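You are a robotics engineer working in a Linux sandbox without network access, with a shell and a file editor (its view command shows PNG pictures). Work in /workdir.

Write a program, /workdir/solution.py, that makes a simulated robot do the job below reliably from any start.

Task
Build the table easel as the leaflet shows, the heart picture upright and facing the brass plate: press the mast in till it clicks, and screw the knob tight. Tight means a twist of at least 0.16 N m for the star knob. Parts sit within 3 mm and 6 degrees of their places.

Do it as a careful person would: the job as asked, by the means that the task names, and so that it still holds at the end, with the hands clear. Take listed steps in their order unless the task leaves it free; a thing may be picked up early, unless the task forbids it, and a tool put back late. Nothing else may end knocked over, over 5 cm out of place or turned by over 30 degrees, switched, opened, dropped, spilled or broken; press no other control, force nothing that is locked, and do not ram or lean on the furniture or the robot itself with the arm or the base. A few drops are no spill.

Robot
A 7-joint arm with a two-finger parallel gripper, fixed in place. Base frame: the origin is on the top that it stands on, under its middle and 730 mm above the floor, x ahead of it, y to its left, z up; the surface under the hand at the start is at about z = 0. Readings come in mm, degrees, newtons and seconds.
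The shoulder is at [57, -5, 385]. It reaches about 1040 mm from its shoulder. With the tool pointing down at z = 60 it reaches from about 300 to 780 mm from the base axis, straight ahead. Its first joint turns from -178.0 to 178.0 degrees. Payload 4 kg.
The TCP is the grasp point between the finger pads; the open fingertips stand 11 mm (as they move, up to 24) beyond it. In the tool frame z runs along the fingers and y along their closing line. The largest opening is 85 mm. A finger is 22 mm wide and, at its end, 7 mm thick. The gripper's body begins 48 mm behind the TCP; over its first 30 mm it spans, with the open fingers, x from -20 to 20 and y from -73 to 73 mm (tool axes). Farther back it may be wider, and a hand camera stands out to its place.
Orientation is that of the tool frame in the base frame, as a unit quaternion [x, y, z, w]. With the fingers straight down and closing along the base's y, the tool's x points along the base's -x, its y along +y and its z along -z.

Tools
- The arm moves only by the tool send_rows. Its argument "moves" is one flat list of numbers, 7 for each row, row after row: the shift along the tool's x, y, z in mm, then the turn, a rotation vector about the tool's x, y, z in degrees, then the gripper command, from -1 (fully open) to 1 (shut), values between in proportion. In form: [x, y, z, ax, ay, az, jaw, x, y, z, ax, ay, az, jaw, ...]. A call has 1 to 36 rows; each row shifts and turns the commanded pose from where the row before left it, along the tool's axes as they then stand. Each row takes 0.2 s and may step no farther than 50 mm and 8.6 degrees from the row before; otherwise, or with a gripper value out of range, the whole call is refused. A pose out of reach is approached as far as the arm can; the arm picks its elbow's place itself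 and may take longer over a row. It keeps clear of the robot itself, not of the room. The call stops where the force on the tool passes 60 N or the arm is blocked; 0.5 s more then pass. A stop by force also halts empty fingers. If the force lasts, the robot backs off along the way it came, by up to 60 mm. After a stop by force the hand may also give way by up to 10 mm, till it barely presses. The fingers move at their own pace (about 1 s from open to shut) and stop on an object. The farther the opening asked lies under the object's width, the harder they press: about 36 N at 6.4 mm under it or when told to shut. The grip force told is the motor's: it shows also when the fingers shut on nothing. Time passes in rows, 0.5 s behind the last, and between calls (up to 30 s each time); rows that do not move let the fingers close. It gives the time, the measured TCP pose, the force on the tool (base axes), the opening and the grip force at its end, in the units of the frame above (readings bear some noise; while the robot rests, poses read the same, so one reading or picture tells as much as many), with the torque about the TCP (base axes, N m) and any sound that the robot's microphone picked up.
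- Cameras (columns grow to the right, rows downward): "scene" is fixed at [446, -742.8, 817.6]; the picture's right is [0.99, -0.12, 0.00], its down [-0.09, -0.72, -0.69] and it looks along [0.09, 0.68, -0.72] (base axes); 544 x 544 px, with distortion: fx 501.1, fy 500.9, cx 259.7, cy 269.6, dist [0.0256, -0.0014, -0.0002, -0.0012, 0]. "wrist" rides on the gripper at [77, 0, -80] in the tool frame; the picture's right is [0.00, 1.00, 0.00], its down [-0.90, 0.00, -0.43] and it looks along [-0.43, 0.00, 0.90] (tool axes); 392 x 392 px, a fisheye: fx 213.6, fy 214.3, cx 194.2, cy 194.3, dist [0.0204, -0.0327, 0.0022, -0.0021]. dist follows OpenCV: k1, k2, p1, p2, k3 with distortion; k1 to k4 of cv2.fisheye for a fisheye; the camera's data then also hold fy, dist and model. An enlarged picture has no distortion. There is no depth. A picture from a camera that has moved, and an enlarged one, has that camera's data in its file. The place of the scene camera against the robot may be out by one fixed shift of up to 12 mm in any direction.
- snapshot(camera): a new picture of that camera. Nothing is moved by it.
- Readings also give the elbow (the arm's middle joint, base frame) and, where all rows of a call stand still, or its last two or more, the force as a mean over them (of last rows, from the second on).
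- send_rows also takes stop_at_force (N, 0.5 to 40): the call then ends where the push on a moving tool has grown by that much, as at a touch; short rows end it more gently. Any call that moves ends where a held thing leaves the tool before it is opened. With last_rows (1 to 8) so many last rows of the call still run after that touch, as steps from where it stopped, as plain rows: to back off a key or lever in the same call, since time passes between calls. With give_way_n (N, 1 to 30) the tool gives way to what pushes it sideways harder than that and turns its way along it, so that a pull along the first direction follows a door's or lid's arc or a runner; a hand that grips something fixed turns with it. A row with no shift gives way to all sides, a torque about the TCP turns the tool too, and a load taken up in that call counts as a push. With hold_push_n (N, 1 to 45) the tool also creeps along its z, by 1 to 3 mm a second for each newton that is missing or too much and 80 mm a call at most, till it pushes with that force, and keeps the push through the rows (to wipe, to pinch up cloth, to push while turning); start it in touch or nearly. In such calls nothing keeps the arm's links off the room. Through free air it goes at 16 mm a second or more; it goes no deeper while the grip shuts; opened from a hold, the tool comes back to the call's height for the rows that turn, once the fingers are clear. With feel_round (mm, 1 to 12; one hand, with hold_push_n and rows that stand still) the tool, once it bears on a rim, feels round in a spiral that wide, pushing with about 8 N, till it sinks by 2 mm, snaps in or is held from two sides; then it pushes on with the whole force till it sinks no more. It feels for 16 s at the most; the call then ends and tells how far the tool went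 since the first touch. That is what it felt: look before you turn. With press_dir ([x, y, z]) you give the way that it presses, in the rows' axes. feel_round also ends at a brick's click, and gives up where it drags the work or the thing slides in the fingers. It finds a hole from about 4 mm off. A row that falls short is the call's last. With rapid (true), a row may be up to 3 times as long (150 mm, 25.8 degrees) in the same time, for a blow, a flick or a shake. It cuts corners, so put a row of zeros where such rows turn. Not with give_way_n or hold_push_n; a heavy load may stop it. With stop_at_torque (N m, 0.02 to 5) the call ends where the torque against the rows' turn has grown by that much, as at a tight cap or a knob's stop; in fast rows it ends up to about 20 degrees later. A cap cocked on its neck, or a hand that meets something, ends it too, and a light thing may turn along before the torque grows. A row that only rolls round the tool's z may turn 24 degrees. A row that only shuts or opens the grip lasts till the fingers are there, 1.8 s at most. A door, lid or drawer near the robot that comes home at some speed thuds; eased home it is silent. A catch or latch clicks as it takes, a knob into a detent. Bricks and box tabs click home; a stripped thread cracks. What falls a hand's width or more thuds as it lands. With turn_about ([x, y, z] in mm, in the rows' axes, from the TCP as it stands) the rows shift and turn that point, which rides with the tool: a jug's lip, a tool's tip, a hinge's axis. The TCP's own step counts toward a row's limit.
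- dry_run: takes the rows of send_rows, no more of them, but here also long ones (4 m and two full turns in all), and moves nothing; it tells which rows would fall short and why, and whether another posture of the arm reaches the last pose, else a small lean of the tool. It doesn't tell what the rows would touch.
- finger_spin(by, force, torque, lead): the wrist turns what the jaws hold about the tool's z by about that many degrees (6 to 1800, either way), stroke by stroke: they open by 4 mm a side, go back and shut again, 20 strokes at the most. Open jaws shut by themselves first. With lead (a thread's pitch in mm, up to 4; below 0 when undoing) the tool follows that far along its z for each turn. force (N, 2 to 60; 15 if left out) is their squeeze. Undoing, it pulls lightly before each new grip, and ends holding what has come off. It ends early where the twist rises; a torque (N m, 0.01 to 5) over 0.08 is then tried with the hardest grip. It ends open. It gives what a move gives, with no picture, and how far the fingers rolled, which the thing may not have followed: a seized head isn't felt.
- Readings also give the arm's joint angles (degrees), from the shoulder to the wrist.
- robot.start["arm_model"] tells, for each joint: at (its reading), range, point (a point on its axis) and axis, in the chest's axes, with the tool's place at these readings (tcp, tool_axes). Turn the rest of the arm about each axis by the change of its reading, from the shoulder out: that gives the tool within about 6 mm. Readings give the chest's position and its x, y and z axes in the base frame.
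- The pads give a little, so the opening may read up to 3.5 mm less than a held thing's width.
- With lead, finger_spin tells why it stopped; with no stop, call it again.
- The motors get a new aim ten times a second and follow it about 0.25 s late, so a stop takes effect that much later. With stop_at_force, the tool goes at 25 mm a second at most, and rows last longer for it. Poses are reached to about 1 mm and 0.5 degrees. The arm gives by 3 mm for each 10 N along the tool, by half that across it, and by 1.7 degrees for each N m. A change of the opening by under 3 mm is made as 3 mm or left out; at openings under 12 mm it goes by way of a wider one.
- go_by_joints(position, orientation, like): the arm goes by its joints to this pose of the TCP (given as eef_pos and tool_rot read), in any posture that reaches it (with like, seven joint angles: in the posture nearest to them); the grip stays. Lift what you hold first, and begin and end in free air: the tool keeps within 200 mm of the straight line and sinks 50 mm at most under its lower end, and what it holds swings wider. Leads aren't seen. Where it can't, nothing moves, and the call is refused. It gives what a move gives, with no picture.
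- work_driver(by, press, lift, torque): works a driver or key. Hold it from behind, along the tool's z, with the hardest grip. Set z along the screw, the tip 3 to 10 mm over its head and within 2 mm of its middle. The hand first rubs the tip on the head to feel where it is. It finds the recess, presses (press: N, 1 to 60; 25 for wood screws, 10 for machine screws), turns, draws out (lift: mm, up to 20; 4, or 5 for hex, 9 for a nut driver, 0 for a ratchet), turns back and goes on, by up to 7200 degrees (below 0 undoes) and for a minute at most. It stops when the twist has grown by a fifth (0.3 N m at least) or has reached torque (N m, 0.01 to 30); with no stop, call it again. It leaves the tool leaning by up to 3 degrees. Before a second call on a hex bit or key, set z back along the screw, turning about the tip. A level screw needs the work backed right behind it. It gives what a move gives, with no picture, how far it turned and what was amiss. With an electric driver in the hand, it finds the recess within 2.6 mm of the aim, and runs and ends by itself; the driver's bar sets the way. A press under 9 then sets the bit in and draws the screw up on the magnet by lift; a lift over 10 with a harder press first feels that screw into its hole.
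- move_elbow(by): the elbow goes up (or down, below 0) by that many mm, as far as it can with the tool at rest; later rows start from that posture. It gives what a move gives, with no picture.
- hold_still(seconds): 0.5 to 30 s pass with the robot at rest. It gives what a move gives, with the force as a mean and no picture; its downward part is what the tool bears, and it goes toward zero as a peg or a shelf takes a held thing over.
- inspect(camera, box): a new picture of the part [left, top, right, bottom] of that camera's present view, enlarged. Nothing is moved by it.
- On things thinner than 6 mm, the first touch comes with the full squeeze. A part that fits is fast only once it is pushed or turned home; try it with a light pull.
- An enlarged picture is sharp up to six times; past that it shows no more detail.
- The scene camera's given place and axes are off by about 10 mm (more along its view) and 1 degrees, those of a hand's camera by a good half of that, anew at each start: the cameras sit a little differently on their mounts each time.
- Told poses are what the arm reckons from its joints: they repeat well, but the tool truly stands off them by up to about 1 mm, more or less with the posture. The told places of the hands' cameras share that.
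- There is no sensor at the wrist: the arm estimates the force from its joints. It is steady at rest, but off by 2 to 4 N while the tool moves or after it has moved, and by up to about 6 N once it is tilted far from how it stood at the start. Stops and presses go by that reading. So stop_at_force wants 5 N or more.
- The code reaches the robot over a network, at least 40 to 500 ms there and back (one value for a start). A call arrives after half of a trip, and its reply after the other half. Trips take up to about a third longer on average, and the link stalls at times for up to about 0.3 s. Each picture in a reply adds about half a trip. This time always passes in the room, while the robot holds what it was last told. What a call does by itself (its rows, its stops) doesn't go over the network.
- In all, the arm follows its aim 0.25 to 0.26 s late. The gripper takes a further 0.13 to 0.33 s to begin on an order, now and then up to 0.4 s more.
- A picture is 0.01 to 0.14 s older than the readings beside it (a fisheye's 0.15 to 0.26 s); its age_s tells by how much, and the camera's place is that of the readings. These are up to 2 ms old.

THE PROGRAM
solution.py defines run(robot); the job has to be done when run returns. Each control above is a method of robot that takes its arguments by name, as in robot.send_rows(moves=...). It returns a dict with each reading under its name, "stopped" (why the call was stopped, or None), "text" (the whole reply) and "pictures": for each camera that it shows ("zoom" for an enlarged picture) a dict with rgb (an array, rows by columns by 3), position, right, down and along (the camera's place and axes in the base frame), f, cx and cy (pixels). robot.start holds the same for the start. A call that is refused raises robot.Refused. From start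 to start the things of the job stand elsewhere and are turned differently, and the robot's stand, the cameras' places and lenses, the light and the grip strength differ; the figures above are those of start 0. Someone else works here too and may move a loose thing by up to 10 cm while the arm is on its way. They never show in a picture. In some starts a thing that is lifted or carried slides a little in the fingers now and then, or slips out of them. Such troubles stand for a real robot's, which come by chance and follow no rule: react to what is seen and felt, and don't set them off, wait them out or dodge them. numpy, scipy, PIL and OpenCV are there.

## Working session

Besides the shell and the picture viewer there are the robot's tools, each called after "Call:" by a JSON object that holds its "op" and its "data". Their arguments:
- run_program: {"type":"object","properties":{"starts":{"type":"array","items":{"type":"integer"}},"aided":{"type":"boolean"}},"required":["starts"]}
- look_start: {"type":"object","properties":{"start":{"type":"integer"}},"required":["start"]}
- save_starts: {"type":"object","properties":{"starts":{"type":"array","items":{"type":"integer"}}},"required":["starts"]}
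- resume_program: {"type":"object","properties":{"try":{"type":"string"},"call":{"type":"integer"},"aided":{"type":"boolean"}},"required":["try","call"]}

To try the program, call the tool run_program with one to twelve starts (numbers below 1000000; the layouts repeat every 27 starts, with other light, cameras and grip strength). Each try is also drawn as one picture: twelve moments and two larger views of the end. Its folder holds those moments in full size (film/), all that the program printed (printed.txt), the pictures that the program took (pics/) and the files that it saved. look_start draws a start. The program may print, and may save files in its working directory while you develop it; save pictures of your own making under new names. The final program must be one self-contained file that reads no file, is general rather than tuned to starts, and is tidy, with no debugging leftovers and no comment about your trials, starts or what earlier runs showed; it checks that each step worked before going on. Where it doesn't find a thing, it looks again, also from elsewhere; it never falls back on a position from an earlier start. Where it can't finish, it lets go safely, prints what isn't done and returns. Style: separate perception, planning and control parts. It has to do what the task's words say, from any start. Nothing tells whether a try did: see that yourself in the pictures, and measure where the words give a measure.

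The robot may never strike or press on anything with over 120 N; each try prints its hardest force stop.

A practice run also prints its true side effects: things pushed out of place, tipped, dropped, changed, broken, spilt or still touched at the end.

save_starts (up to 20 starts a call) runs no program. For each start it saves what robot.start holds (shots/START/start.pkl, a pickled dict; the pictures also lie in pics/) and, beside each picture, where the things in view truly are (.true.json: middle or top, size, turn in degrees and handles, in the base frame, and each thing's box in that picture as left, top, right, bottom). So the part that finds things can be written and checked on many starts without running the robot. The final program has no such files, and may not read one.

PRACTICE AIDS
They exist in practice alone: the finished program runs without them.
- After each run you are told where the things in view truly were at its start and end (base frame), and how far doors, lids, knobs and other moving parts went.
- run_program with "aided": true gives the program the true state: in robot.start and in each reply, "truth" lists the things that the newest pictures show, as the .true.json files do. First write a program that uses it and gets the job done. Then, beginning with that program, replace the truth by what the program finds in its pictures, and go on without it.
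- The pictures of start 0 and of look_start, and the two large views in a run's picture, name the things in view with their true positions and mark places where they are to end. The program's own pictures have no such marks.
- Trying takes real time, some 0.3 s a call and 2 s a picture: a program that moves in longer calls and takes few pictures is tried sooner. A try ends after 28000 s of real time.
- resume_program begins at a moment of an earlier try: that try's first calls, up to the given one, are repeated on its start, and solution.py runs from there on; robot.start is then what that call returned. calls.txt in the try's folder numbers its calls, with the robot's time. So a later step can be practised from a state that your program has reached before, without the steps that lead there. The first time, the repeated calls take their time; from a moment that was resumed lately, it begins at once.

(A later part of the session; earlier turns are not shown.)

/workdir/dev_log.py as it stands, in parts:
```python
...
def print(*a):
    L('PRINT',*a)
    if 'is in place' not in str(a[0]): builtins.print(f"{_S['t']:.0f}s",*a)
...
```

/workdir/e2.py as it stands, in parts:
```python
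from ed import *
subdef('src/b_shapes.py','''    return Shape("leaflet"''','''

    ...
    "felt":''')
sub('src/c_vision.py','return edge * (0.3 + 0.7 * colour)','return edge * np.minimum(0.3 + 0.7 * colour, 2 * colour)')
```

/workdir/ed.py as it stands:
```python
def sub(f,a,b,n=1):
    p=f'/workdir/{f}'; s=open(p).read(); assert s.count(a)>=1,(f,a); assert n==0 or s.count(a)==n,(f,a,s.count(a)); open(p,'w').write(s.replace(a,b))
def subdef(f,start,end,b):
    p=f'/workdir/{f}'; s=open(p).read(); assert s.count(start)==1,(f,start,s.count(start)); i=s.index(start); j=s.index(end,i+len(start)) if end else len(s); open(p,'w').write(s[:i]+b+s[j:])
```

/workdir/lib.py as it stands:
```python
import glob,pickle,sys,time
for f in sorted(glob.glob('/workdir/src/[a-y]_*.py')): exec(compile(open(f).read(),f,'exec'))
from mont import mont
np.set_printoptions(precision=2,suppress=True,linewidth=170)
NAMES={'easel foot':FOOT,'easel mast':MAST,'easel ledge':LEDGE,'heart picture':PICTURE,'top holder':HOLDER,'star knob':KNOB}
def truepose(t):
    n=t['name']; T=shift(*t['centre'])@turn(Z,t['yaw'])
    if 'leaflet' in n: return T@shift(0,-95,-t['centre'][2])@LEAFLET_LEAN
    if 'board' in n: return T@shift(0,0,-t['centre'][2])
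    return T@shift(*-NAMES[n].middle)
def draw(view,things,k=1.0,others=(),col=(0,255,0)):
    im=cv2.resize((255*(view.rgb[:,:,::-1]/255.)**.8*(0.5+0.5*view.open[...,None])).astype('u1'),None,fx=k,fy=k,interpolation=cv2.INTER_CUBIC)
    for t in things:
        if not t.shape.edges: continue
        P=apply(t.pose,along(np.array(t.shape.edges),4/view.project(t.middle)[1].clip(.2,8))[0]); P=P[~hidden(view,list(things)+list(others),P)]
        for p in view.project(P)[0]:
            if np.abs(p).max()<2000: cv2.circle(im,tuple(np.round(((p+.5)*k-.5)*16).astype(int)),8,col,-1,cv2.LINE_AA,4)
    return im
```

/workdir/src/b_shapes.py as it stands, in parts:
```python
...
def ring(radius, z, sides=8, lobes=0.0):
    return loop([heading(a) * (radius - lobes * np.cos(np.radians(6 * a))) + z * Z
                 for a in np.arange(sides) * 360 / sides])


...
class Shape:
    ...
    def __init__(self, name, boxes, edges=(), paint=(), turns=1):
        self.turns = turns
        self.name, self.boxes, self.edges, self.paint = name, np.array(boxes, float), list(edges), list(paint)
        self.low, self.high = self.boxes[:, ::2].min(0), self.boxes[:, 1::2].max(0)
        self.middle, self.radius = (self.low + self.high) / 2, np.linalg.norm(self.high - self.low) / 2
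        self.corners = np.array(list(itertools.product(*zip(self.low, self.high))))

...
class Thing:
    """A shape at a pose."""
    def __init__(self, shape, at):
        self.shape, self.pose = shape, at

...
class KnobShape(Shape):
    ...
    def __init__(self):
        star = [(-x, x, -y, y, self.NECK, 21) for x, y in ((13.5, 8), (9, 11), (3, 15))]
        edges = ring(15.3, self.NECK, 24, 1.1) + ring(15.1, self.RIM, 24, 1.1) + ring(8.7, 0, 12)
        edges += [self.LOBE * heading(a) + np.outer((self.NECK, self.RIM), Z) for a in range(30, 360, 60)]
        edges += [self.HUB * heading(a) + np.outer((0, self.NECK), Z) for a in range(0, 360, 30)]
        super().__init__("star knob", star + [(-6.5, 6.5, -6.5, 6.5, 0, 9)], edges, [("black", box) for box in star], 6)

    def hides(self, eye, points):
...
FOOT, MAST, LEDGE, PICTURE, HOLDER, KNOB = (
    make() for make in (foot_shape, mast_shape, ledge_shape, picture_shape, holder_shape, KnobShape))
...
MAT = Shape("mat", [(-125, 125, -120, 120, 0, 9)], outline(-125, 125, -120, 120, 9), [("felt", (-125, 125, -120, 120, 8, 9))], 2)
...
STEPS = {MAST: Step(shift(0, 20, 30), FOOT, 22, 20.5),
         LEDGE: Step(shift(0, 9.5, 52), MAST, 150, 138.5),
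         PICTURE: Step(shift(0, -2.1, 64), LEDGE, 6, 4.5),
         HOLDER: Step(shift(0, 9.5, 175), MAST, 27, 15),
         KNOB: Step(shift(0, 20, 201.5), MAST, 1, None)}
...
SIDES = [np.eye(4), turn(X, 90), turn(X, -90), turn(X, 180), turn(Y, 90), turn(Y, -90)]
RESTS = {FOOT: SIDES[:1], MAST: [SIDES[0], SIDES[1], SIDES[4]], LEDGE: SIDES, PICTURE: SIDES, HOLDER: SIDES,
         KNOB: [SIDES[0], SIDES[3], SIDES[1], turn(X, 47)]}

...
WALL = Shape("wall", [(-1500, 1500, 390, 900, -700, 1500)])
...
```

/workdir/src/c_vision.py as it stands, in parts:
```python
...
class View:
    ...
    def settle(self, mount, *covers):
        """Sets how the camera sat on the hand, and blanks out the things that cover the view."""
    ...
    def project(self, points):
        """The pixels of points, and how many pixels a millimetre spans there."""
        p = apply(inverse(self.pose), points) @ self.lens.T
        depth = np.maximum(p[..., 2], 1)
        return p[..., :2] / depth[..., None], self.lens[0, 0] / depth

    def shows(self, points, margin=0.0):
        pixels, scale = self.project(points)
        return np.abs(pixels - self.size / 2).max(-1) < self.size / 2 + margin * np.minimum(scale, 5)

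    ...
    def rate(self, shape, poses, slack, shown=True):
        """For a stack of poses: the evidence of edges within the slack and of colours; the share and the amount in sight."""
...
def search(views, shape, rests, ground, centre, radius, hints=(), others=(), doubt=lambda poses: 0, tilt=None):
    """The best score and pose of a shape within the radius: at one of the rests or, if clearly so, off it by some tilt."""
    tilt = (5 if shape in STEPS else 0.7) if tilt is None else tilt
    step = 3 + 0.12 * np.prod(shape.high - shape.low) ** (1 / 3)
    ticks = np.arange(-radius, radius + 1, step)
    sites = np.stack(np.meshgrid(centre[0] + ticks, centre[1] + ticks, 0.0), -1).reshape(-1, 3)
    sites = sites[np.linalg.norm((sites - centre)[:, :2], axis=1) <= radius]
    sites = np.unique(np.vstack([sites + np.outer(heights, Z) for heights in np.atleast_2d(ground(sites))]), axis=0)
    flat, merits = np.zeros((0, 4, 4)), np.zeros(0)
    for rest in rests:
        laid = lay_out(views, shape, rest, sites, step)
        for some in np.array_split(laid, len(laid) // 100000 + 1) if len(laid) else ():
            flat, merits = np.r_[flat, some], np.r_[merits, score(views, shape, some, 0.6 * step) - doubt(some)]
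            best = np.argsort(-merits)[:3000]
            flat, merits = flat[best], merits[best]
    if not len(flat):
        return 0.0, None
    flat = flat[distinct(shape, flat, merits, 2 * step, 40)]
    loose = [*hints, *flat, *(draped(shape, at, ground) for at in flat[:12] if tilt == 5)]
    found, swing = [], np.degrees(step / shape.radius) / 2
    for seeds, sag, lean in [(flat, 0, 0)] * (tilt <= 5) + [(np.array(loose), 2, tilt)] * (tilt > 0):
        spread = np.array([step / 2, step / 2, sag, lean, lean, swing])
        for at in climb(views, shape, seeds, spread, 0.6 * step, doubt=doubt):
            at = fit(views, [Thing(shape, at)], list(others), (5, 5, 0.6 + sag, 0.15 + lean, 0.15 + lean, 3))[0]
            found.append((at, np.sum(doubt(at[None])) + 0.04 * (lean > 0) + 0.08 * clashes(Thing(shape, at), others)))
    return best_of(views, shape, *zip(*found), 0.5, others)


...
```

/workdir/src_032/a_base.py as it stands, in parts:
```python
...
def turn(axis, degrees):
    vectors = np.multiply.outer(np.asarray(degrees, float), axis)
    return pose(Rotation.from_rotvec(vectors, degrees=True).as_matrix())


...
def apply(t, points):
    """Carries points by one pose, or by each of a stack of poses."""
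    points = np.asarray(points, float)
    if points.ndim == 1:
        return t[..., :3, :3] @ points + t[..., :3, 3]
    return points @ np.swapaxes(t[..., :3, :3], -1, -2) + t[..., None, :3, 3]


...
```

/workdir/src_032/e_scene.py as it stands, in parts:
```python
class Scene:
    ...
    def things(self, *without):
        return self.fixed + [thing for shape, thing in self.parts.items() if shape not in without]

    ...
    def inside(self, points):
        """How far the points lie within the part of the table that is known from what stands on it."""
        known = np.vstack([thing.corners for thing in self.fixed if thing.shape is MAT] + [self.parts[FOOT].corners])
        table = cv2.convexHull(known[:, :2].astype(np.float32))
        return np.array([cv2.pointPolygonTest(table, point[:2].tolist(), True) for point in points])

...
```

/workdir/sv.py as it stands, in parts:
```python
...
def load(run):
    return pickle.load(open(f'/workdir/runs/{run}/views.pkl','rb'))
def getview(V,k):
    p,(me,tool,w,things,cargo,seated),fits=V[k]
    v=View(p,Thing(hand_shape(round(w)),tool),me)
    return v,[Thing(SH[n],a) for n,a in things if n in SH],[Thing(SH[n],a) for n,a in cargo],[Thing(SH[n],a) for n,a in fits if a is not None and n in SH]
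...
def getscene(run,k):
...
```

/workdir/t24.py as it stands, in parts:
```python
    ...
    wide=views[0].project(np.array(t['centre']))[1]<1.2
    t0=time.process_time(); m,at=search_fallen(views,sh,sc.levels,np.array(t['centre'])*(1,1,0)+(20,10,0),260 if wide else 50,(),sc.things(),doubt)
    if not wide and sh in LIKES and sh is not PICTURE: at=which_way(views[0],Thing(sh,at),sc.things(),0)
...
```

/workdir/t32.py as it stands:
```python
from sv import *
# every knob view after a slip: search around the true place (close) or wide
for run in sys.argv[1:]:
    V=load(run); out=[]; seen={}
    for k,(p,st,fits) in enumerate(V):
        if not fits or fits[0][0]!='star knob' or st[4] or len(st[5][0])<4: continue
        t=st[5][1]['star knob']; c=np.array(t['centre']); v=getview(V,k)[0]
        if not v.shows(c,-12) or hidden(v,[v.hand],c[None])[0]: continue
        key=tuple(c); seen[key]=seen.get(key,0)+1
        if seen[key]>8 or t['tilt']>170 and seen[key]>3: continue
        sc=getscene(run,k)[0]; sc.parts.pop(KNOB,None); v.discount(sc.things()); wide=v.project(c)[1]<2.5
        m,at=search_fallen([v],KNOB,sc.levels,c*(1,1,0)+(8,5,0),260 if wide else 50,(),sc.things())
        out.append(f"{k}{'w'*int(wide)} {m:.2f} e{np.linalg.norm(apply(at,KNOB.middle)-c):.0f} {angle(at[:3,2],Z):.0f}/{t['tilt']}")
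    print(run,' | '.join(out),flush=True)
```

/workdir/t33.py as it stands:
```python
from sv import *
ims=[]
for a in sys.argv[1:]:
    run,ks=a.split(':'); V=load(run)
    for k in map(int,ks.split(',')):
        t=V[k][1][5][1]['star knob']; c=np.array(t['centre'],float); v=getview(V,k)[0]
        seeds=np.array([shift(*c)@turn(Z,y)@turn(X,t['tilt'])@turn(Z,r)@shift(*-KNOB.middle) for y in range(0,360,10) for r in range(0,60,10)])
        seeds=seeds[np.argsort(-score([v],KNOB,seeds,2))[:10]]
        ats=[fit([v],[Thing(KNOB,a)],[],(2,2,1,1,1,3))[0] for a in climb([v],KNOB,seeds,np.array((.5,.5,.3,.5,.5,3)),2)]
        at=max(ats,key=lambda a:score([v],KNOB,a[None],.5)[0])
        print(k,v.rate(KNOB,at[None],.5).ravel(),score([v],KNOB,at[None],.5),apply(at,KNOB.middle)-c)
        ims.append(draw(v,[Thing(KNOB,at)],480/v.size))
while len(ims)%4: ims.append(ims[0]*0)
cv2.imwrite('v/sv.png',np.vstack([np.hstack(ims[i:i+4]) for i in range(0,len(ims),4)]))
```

View /workdir/v/sv.png

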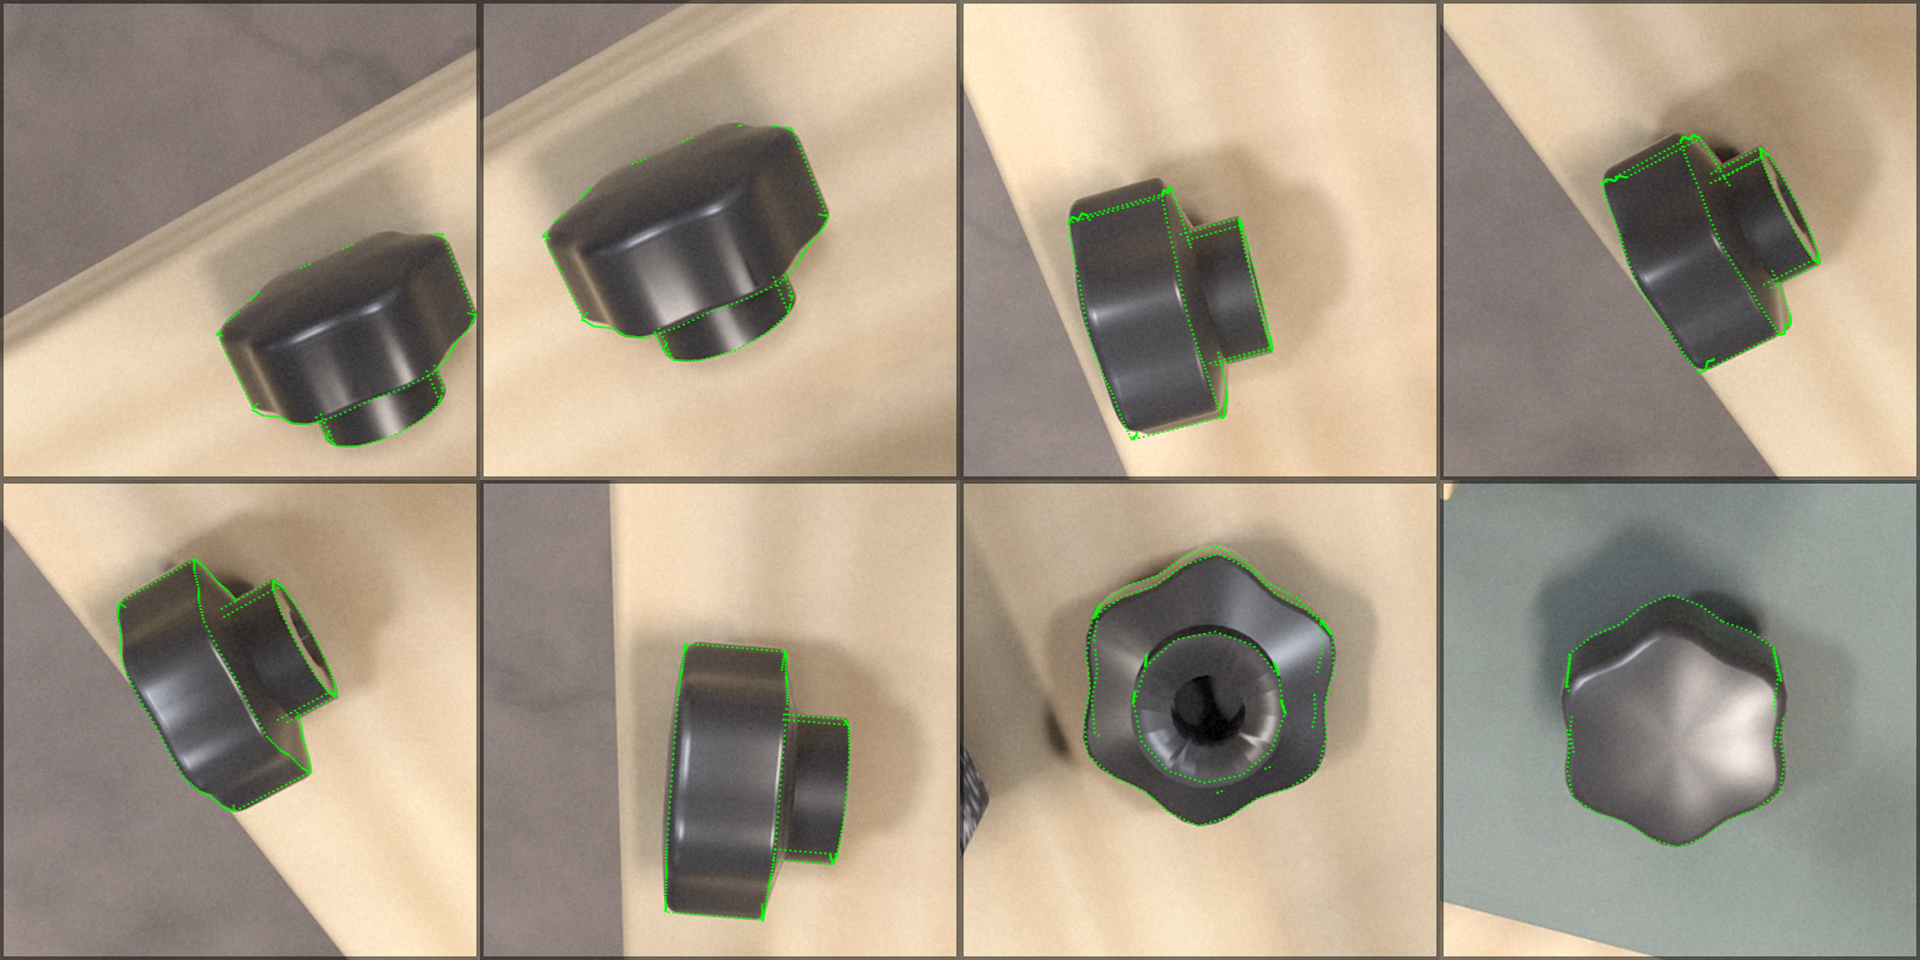

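```bash
cd /workdir && export OMP_NUM_THREADS=1 OPENBLAS_NUM_THREADS=1; python3 - <<'E'
from ed import *
sub('src/b_shapes.py',"KNOB: [SIDES[0], SIDES[3], SIDES[1], turn(X, 47)]}","KNOB: [SIDES[0], SIDES[3]] + [turn(X, tilt) @ turn(Z, roll) for tilt in (90, 47) for roll in (0, 30)]}")
sub('t32.py',"        out.append(","        if at is None: out.append(f'{k} none'); continue\n        out.append(")
E
(python3 t32.py 033_start57 033_start58 > v/a.txt 2>&1 & python3 t32.py 033_start59 033_start60 033_start62 > v/b.txt 2>&1; wait); cat v/a.txt v/b.txt
```

```text
033_start57 50 0.49 e1 0/0 | 52w 0.59 e3 0/180 | 53 0.62 e1 180/180 | 54 0.54 e1 180/180 | 57 0.53 e2 180/180 | 58 0.54 e6 4/180 | 59 0.58 e1 180/180 | 62w 0.37 e4 47/90 | 63 0.55 e2 90/90 | 67w 0.37 e6 47/90 | 68 0.54 e2 90/90 | 69 0.54 e1 90/90 | 70 0.32 e5 76/90 | 71 0.32 e11 48/90 | 73 0.32 e4 47/90 | 74 0.37 e3 47/90 | 75 0.58 e1 92/90 | 76w 0.39 e7 45/90
033_start58 108 0.46 e2 0/0 | 109 0.49 e1 0/0 | 111w 0.51 e0 7/180 | 112 0.55 e1 180/180 | 113 0.59 e1 180/180 | 125 0.58 e6 30/180 | 126 0.53 e5 2/180 | 127 0.48 e1 180/180 | 132w 0.49 e2 47/180 | 133 0.56 e1 180/180 | 134 0.41 e6 8/180 | 169 0.61 e1 180/180 | 170 0.58 e2 170/180 | 171 0.57 e4 0/180
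033_start59 64 0.48 e2 47/0 | 66w 0.47 e4 48/180 | 67 0.57 e1 180/180 | 68 0.50 e6 3/180 | 124 none | 126 none | 153 none | 160w 0.10 e766 90/90
033_start60 63 0.61 e1 0/0 | 64 0.56 e1 0/0
033_start62 81 0.52 e1 0/0 | 83w 0.30 e9 47/90
```

```bash
cd /workdir && export OMP_NUM_THREADS=1 OPENBLAS_NUM_THREADS=1; python3 - <<'E'
from ed import *
sub('src/c_vision.py',"    step = 3 + 0.12 * np.prod(shape.high - shape.low) ** (1 / 3)\n","    step = min(3 + 0.12 * np.prod(shape.high - shape.low) ** (1 / 3), shape.radius / 10 + radius / 80 if shape is KNOB else 99)\n")
sub('src/b_shapes.py',"+ ring(8.7, 0, 12)\n","+ ring(8.8, 0, 12) + ring(3.8, 0)\n")
sub('t32.py',"{t['tilt']}\")","{t['tilt']} {time.process_time()-t0:.0f}s\")")
sub('t32.py',"        m,at=search_fallen","        t0=time.process_time(); m,at=search_fallen")
E
(python3 t32.py 033_start57  > v/a.txt 2>&1 & python3 t32.py 033_start58 033_start59 033_start60 033_start62 > v/b.txt 2>&1; wait); cat v/a.txt v/b.txt
```

```text
033_start57 50 0.49 e1 0/0 1s | 52w 0.57 e3 0/180 1s | 53 0.59 e1 180/180 1s | 54 0.52 e1 180/180 1s | 57 0.54 e2 176/180 1s | 58 0.54 e1 180/180 1s | 59 0.56 e1 180/180 1s | 62w 0.38 e4 47/90 10s | 63 0.55 e2 90/90 1s | 67w 0.36 e3 60/90 11s | 68 0.55 e2 90/90 1s | 69 0.55 e2 90/90 1s | 70 0.53 e1 90/90 1s | 71 0.42 e4 91/90 1s | 73 0.51 e2 91/90 1s | 74 0.52 e2 90/90 1s | 75 0.54 e2 91/90 1s | 76w 0.35 e3 47/90 12s
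033_start58 108 0.51 e3 14/0 1s | 109 0.45 e2 0/0 1s | 111w 0.55 e1 0/180 1s | 112 0.55 e1 180/180 1s | 113 0.60 e1 180/180 1s | 125 0.45 e1 180/180 1s | 126 0.56 e6 2/180 2s | 127 0.47 e1 180/180 1s | 132w 0.48 e2 47/180 2s | 133 0.55 e1 180/180 1s | 134 0.41 e6 0/180 2s | 169 0.60 e1 180/180 1s | 170 0.58 e1 180/180 1s | 171 0.57 e4 0/180 1s
033_start59 64 0.49 e2 45/0 1s | 66w 0.46 e5 54/180 2s | 67 0.56 e1 180/180 1s | 68 0.44 e1 89/180 1s | 124 none | 126 none | 153 none | 160w 0.10 e767 90/90 2s
033_start60 63 0.59 e4 12/0 1s | 64 0.58 e1 0/0 1s
033_start62 81 0.51 e1 0/0 1s | 83w 0.30 e7 47/90 5s
```

```bash
cd /workdir && export OMP_NUM_THREADS=1 OPENBLAS_NUM_THREADS=1; python3 t33.py 033_start58:126,134,171,108 033_start59:68,64,67 033_start60:63
```

```text
126 [ 0.72  0.55  1.   74.12] [0.42] [0.21 0.16 0.24]
134 [ 0.71  0.53  1.   57.73] [0.41] [-0.25 -0.43  0.22]
171 [ 0.75  0.56  1.   65.92] [0.44] [-0.29  0.7   0.43]
108 [ 0.82  0.76  1.   34.49] [0.58] [-0.06 -0.12  1.35]
68 [ 0.66  0.44  1.   60.76] [0.34] [ 0.5  -1.11  0.63]
64 [ 0.69  0.83  1.   31.25] [0.52] [ 0.92 -0.28 -0.07]
67 [ 0.71  0.87  1.   70.85] [0.55] [ 0.7  -0.53  0.07]
63 [ 0.81  0.92  1.   32.84] [0.66] [-0.72  0.41  0.01]
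```

View /workdir/v/sv.png

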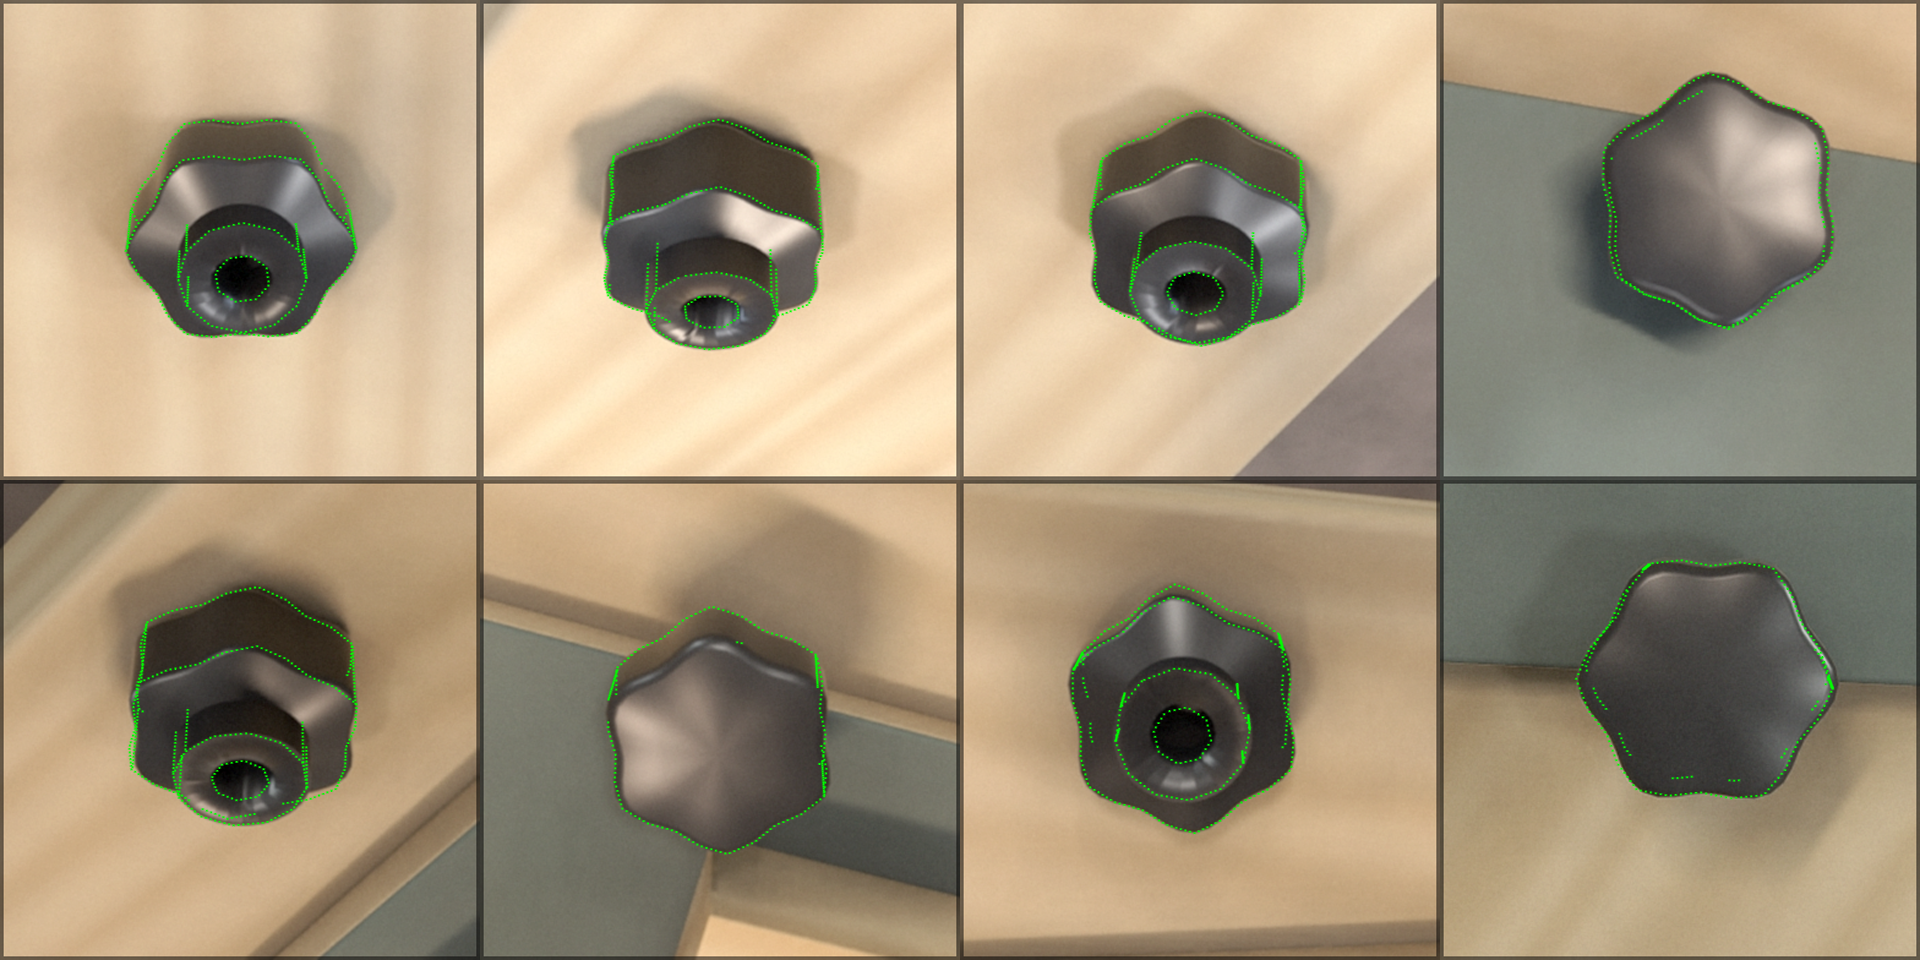

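```bash
cd /workdir && export OMP_NUM_THREADS=1 OPENBLAS_NUM_THREADS=1; python3 - <<'E'
from ed import *
sub('src/b_shapes.py','''        super().__init__("star knob", star + [(-6.5, 6.5, -6.5, 6.5, 0, 9)], edges, [("black", box) for box in star], 6)
''','''        hub, faces = (-6.5, 6.5, -6.5, 6.5, 0, 9), [(-10, 10, -10, 10, z, z + 0.2) for z in (self.NECK, 20.8)]
        super().__init__("star knob", star + [hub], edges, [("black", box) for box in faces + [hub]], 6)
''')
sub('src/c_vision.py',"    tilt = (5 if shape in STEPS else 0.7) if tilt is None else tilt\n","    tilt = (0 if shape is KNOB else 5 if shape in STEPS else 0.7) if tilt is None else tilt\n")
E
(python3 t32.py 033_start57  > v/a.txt 2>&1 & python3 t32.py 033_start58 033_start59 033_start60 033_start62 > v/b.txt 2>&1; wait); cat v/a.txt v/b.txt | sed 's/ [0-9]s//g'; cat reg.py; ls t*.py | while read f; do echo "$f: $(head -2 $f | tr '\n' ' ' | cut -c1-110)"; done | grep -i -E "survey|stock|scan"
```

```text
033_start57 50 0.39 e3 47/0 | 52w 0.59 e3 0/180 | 53 0.59 e0 180/180 | 54 0.62 e1 180/180 | 57 0.62 e2 180/180 | 58 0.61 e1 180/180 | 59 0.61 e1 180/180 | 62w 0.35 e7 47/90 | 63 0.51 e2 90/90 | 67w 0.36 e6 47/90 10s | 68 0.50 e2 90/90 | 69 0.53 e1 90/90 | 70 0.47 e2 90/90 | 71 0.44 e1 90/90 | 73 0.44 e2 91/90 | 74 0.42 e2 86/90 | 75 0.42 e2 90/90 | 76w 0.35 e3 47/90 12s
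033_start58 108 0.49 e1 0/0 | 109 0.52 e2 0/0 | 111w 0.57 e1 0/180 | 112 0.65 e0 180/180 | 113 0.58 e1 180/180 | 125 0.58 e1 180/180 | 126 0.56 e1 180/180 | 127 0.61 e1 180/180 | 132w 0.54 e2 0/180 | 133 0.57 e1 180/180 | 134 0.60 e0 180/180 | 169 0.58 e1 180/180 | 170 0.56 e1 180/180 | 171 0.60 e1 180/180
033_start59 64 0.44 e1 0/0 | 66w 0.44 e1 180/180 | 67 0.60 e1 180/180 | 68 0.56 e2 180/180 | 124 none | 126 none | 153 none | 160w 0.10 e767 90/90
033_start60 63 0.60 e1 0/0 | 64 0.60 e1 0/0
033_start62 81 0.55 e1 0/0 | 83w 0.31 e10 36/90
# regression on stored close looks and in-hand views
from sv import *
import re,collections
NM={'foot':'easel foot','mast':'easel mast','ledge':'easel ledge','picture':'heart picture','top holder':'top holder','star knob':'star knob'}
R=collections.defaultdict(list)
for run in sys.argv[2:]:
    run=run.replace('runs/','').rstrip('/'); V=load(run); log=open(f'runs/{run}/log.txt').read()
    jobs=[('hand',None,int(m)) for m in re.findall(r'in hand v(\d+)',log)]+[('look',n,int(m)) for n,m in re.findall(r'search ([a-z ]+) n=1 v(\d+)',log)]
    for kind,n,k in jobs:
        v,things,cargo,fits=getview(V,k)
        c=cargo[0] if kind=='hand' else next((t for t in things if t.shape.name==n),None)
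        if c is None or c.shape is FOOT or not re.search(sys.argv[1],c.shape.name+kind): continue
        t=V[k][1][5][1][NM[c.shape.name]]; sh=c.shape; p=c.pose
        if sh is PICTURE and t['tilt']<20 and abs((azimuth(p[:3,0])-t['yaw']+180)%360-180)>90: p=p@turn(Z,180)
        if kind=='hand':
            v.settle(V[k][1][0]); m,at=find_held(v,Thing(sh,v.hand.pose@between_pads(sh,inverse(v.hand.pose)@p)))
        else:
            sc=Scene(None); sc.fixed=[x for x in things if x.shape not in STEPS]; sc.table=0.6
            rest=min(RESTS[sh],key=lambda r: angle(r[2,:3],p[2,:3]))
            m,at=search([v],sh,[rest],sc.ground,apply(p,sh.middle),50,[p],[x for x in things if x.shape is not sh],turned_from(sh,p))
        if at is None: continue
        e=apply(at,sh.middle)-t['centre']-(0,0,.6); te=abs(angle(at[:3,2],Z)-t['tilt']); ye=abs((azimuth(at[:3,0])-t['yaw']+180/sh.turns)%(360/sh.turns)-180/sh.turns)
        R[sh.name,kind].append((m,np.linalg.norm(e),te,ye))
        if (np.linalg.norm(e)>2.8 or te>2 or (ye>3 and sh is not KNOB)) and t['tilt']<20: print(run,kind,sh.name,k,f'{m:.2f}',e,f"{angle(at[:3,2],Z):.1f}/{t['tilt']} {ye:.0f}")
for k,r in sorted(R.items()):
    r=np.array(r); print(k,len(r),'merit min/med',r[:,0].min().round(2),np.median(r[:,0]).round(2),'med',np.median(r[:,1:],0),'p90',np.percentile(r[:,1:],90,axis=0))
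```

```bash
cd /workdir && export OMP_NUM_THREADS=1 OPENBLAS_NUM_THREADS=1; python3 - <<'E'
from ed import *
sub('src/b_shapes.py','''        super().__init__("star knob", star + [hub], edges, [("black", box) for box in faces + [hub]], 6)
''','''        paint = [("black", box) for box in faces + [hub]] + [("dark", (*box[:4], self.NECK + 2, self.RIM - 2)) for box in star]
        super().__init__("star knob", star + [hub], edges, paint, 6)
''')
sub('src/b_shapes.py','"print"','"dark"',2)
sub('lib.py',"'/workdir/src/[a-y]_*.py'","'/workdir/'+__import__('os').environ.get('SRC','src')+'/[a-y]_*.py'")
E
cat > t34.py <<'E'
from sv import *
import re,glob
out=[]
for f in sorted(glob.glob('runs/0[23][1-4]*/log.txt')):
    run=f.split('/')[1]; txt=open(f).read(); m=re.search(r'search star knob n=(\d+) v(\d+) ',txt)
    if run[:3] not in('021','024','033'): continue
    V=load(run); k=int(m[2])+1; sc=getscene(run,k)[0]; me=V[k][1][0]; sc.parts.pop(KNOB,None)
    cal=[int(x) for x in re.findall(r'search foot n=1 v(\d+)',txt)]; views=[getview(V,j)[0] for j in range(k) if j not in cal][:8]
    for v in views: v.settle(me,v.hand,*(t for t in sc.things() if t.shape not in (MAT,WALL)))
    mer,at=search(views,KNOB,SIDES[:1],sc.ground,(0,0,0),1050)
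    out.append(f"{run[9:]} {mer:.2f} e{np.linalg.norm(apply(at,KNOB.middle)-V[k-1][1][5][1]['star knob']['centre']):.0f}")
print(' | '.join(out))
E
(python3 t32.py 033_start57 033_start58 033_start59 033_start60 033_start62 > v/a.txt 2>&1; python3 t34.py >> v/a.txt 2>&1 ) & (SRC=src_032 python3 t34.py > v/b.txt 2>&1); wait; cat v/a.txt v/b.txt | sed 's/ [0-9]s//g'; (python3 reg.py 'knob' runs/021_* runs/024_* > v/a.txt 2>&1 & SRC=src_032 python3 reg.py 'knob' runs/021_* runs/024_* > v/b.txt 2>&1; wait); cat v/a.txt; echo old; cat v/b.txt
```

```text
033_start57 50 0.46 e1 0/0 | 52w 0.53 e1 180/180 | 53 0.60 e0 180/180 | 54 0.57 e1 180/180 | 57 0.62 e2 180/180 | 58 0.62 e1 180/180 | 59 0.62 e1 180/180 | 62w 0.41 e4 47/90 14s | 63 0.57 e2 90/90 | 67w 0.40 e4 47/90 13s | 68 0.57 e2 90/90 | 69 0.58 e1 90/90 | 70 0.55 e1 90/90 | 71 0.56 e1 90/90 | 73 0.45 e1 90/90 | 74 0.43 e1 90/90 | 75 0.54 e1 90/90 | 76w 0.39 e3 47/90 16s
033_start58 108 0.57 e0 0/0 | 109 0.51 e2 0/0 | 111w 0.59 e1 0/180 | 112 0.65 e0 180/180 | 113 0.59 e1 180/180 | 125 0.57 e1 180/180 | 126 0.59 e1 180/180 | 127 0.59 e1 180/180 | 132w 0.56 e2 0/180 | 133 0.57 e1 180/180 | 134 0.61 e0 180/180 | 169 0.60 e1 180/180 | 170 0.59 e1 180/180 | 171 0.63 e1 180/180
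033_start59 64 0.49 e1 0/0 | 66w 0.56 e3 0/180 | 67 0.60 e1 180/180 | 68 0.59 e2 180/180 | 124w 0.02 e772 180/90 | 126 none | 153 none | 160w 0.13 e761 87/90
033_start60 63 0.61 e1 0/0 | 64 0.60 e1 0/0
033_start62 81 0.57 e1 0/0 | 83w 0.36 e10 43/90 12s
29 0.51 e1 | 30 0.62 e2 | 31 0.56 e9 | 32 0.61 e2 | 35 0.59 e2 | 44 0.33 e636 | 49 0.54 e1 | 50 0.53 e1 | 46 0.59 e1 | 47 0.45 e1 | 48 0.62 e5 | 63 0.65 e3 | 67 0.58 e1 | 68 0.38 e566 | 57 0.59 e2 | 58 0.45 e7 | 59 0.57 e1 | 60 0.62 e2 | 61 0.63 e2 | 62 0.60 e1
29 0.54 e1 | 30 0.63 e2 | 31 0.53 e8 | 32 0.58 e2 | 35 0.59 e2 | 44 0.29 e637 | 49 0.44 e2 | 50 0.54 e2 | 46 0.57 e1 | 47 0.43 e1 | 48 0.57 e6 | 63 0.51 e2 | 67 0.55 e1 | 68 0.43 e2 | 57 0.60 e2 | 58 0.47 e7 | 59 0.51 e2 | 60 0.60 e2 | 61 0.61 e2 | 62 0.60 e1
021_start31 hand star knob 56 0.55 [-1.21  0.23 -2.62] 2.2/1 3
021_start31 hand star knob 57 0.53 [-2.71  1.6  -4.04] 1.5/1 2
021_start32 hand star knob 49 0.41 [ 0.15 -1.14  1.68] 3.1/1 2
('star knob', 'hand') 25 merit min/med 0.34 0.52 med [1.13 0.45 0.66] p90 [1.99 1.12 1.75]
('star knob', 'look') 12 merit min/med 0.44 0.58 med [1.23 0.01 0.73] p90 [1.85 0.02 1.39]
old
021_start30 hand star knob 43 0.41 [-1.44 -0.3   0.56] 2.9/0 0
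021_start30 hand star knob 44 0.42 [ 0.72  1.   -2.16] 3.4/1 0
021_start32 hand star knob 49 0.44 [ 0.09 -1.12  1.7 ] 3.0/1 2
021_start49 look star knob 51 0.45 [-1.44 -0.61  3.6 ] 34.8/0 4
024_start46 look star knob 44 0.54 [-0.03 -0.59  2.34] 7.1/0 0
('star knob', 'hand') 25 merit min/med 0.38 0.5 med [1.33 0.59 0.61] p90 [1.99 1.88 1.28]
('star knob', 'look') 12 merit min/med 0.34 0.54 med [1.3  0.01 0.73] p90 [2.36 6.35 2.1 ]
```

```bash
cd /workdir && export OMP_NUM_THREADS=1 OPENBLAS_NUM_THREADS=1; cat > t35.py <<'E'
from sv import *
import re
ims=[]
for run in ('024_start68','021_start44'):
    txt=open(f'runs/{run}/log.txt').read(); m=re.search(r'search star knob n=(\d+) v(\d+) ',txt)
    V=load(run); k=int(m[2])+1; sc=getscene(run,k)[0]; me=V[k][1][0]; sc.parts.pop(KNOB,None)
    cal=[int(x) for x in re.findall(r'search foot n=1 v(\d+)',txt)]; views=[getview(V,j)[0] for j in range(k) if j not in cal][:8]
    for v in views: v.settle(me,v.hand,*(t for t in sc.things() if t.shape not in (MAT,WALL)))
    c=np.array(V[k-1][1][5][1]['star knob']['centre'])
    for cen,rad in (((0,0,0),1050),(c,20)):
        mer,at=search(views,KNOB,SIDES[:1],sc.ground,cen,rad)
        if at is None: print('none'); continue
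        p=apply(at,KNOB.middle); print(run,mer,p,sc.inside([p]),[v.rate(KNOB,at[None],.5).ravel() for v in views if v.shows(p)])
        v=min(views,key=lambda v:np.abs(v.project(p)[0]-v.size/2).max()); im=draw(v,[Thing(KNOB,at)],3); q=(v.project(p)[0]*3).astype(int)+200
        ims.append(np.pad(im,((200,200),(200,200),(0,0)))[q[1]-200:q[1]+200,q[0]-200:q[0]+200])
cv2.imwrite('v/sv.png',np.hstack(ims))
E
python3 t35.py
```

```text
024_start68 0.37565579447001013 [571.6  223.02  20.03] [62.8] [array([ 0.27,  0.42,  0.49, 15.66]), array([ 0.25,  0.58,  0.67, 22.54]), array([ 0.25,  0.46,  0.53, 17.69]), array([ 0.25,  0.55,  0.65, 21.69]), array([ 0.27,  0.52,  0.65, 22.01])]
024_start68 0.4413428869866231 [ 244.9  -242.35   20.05] [49.26] [array([ 0.44,  0.73,  0.76, 24.24])]
021_start44 0.330958367708775 [665.8  253.58  19.48] [122.82] [array([ 0.21,  0.43,  0.53, 18.98]), array([ 0.22,  0.36,  0.5 , 17.8 ]), array([ 0.15,  0.31,  0.35, 12.88]), array([ 0.21,  0.47,  0.57, 20.81])]
021_start44 0.3173336646590763 [ 187.55 -166.11   19.39] [54.64] [array([ 0.25,  0.44,  0.45, 13.12])]
```

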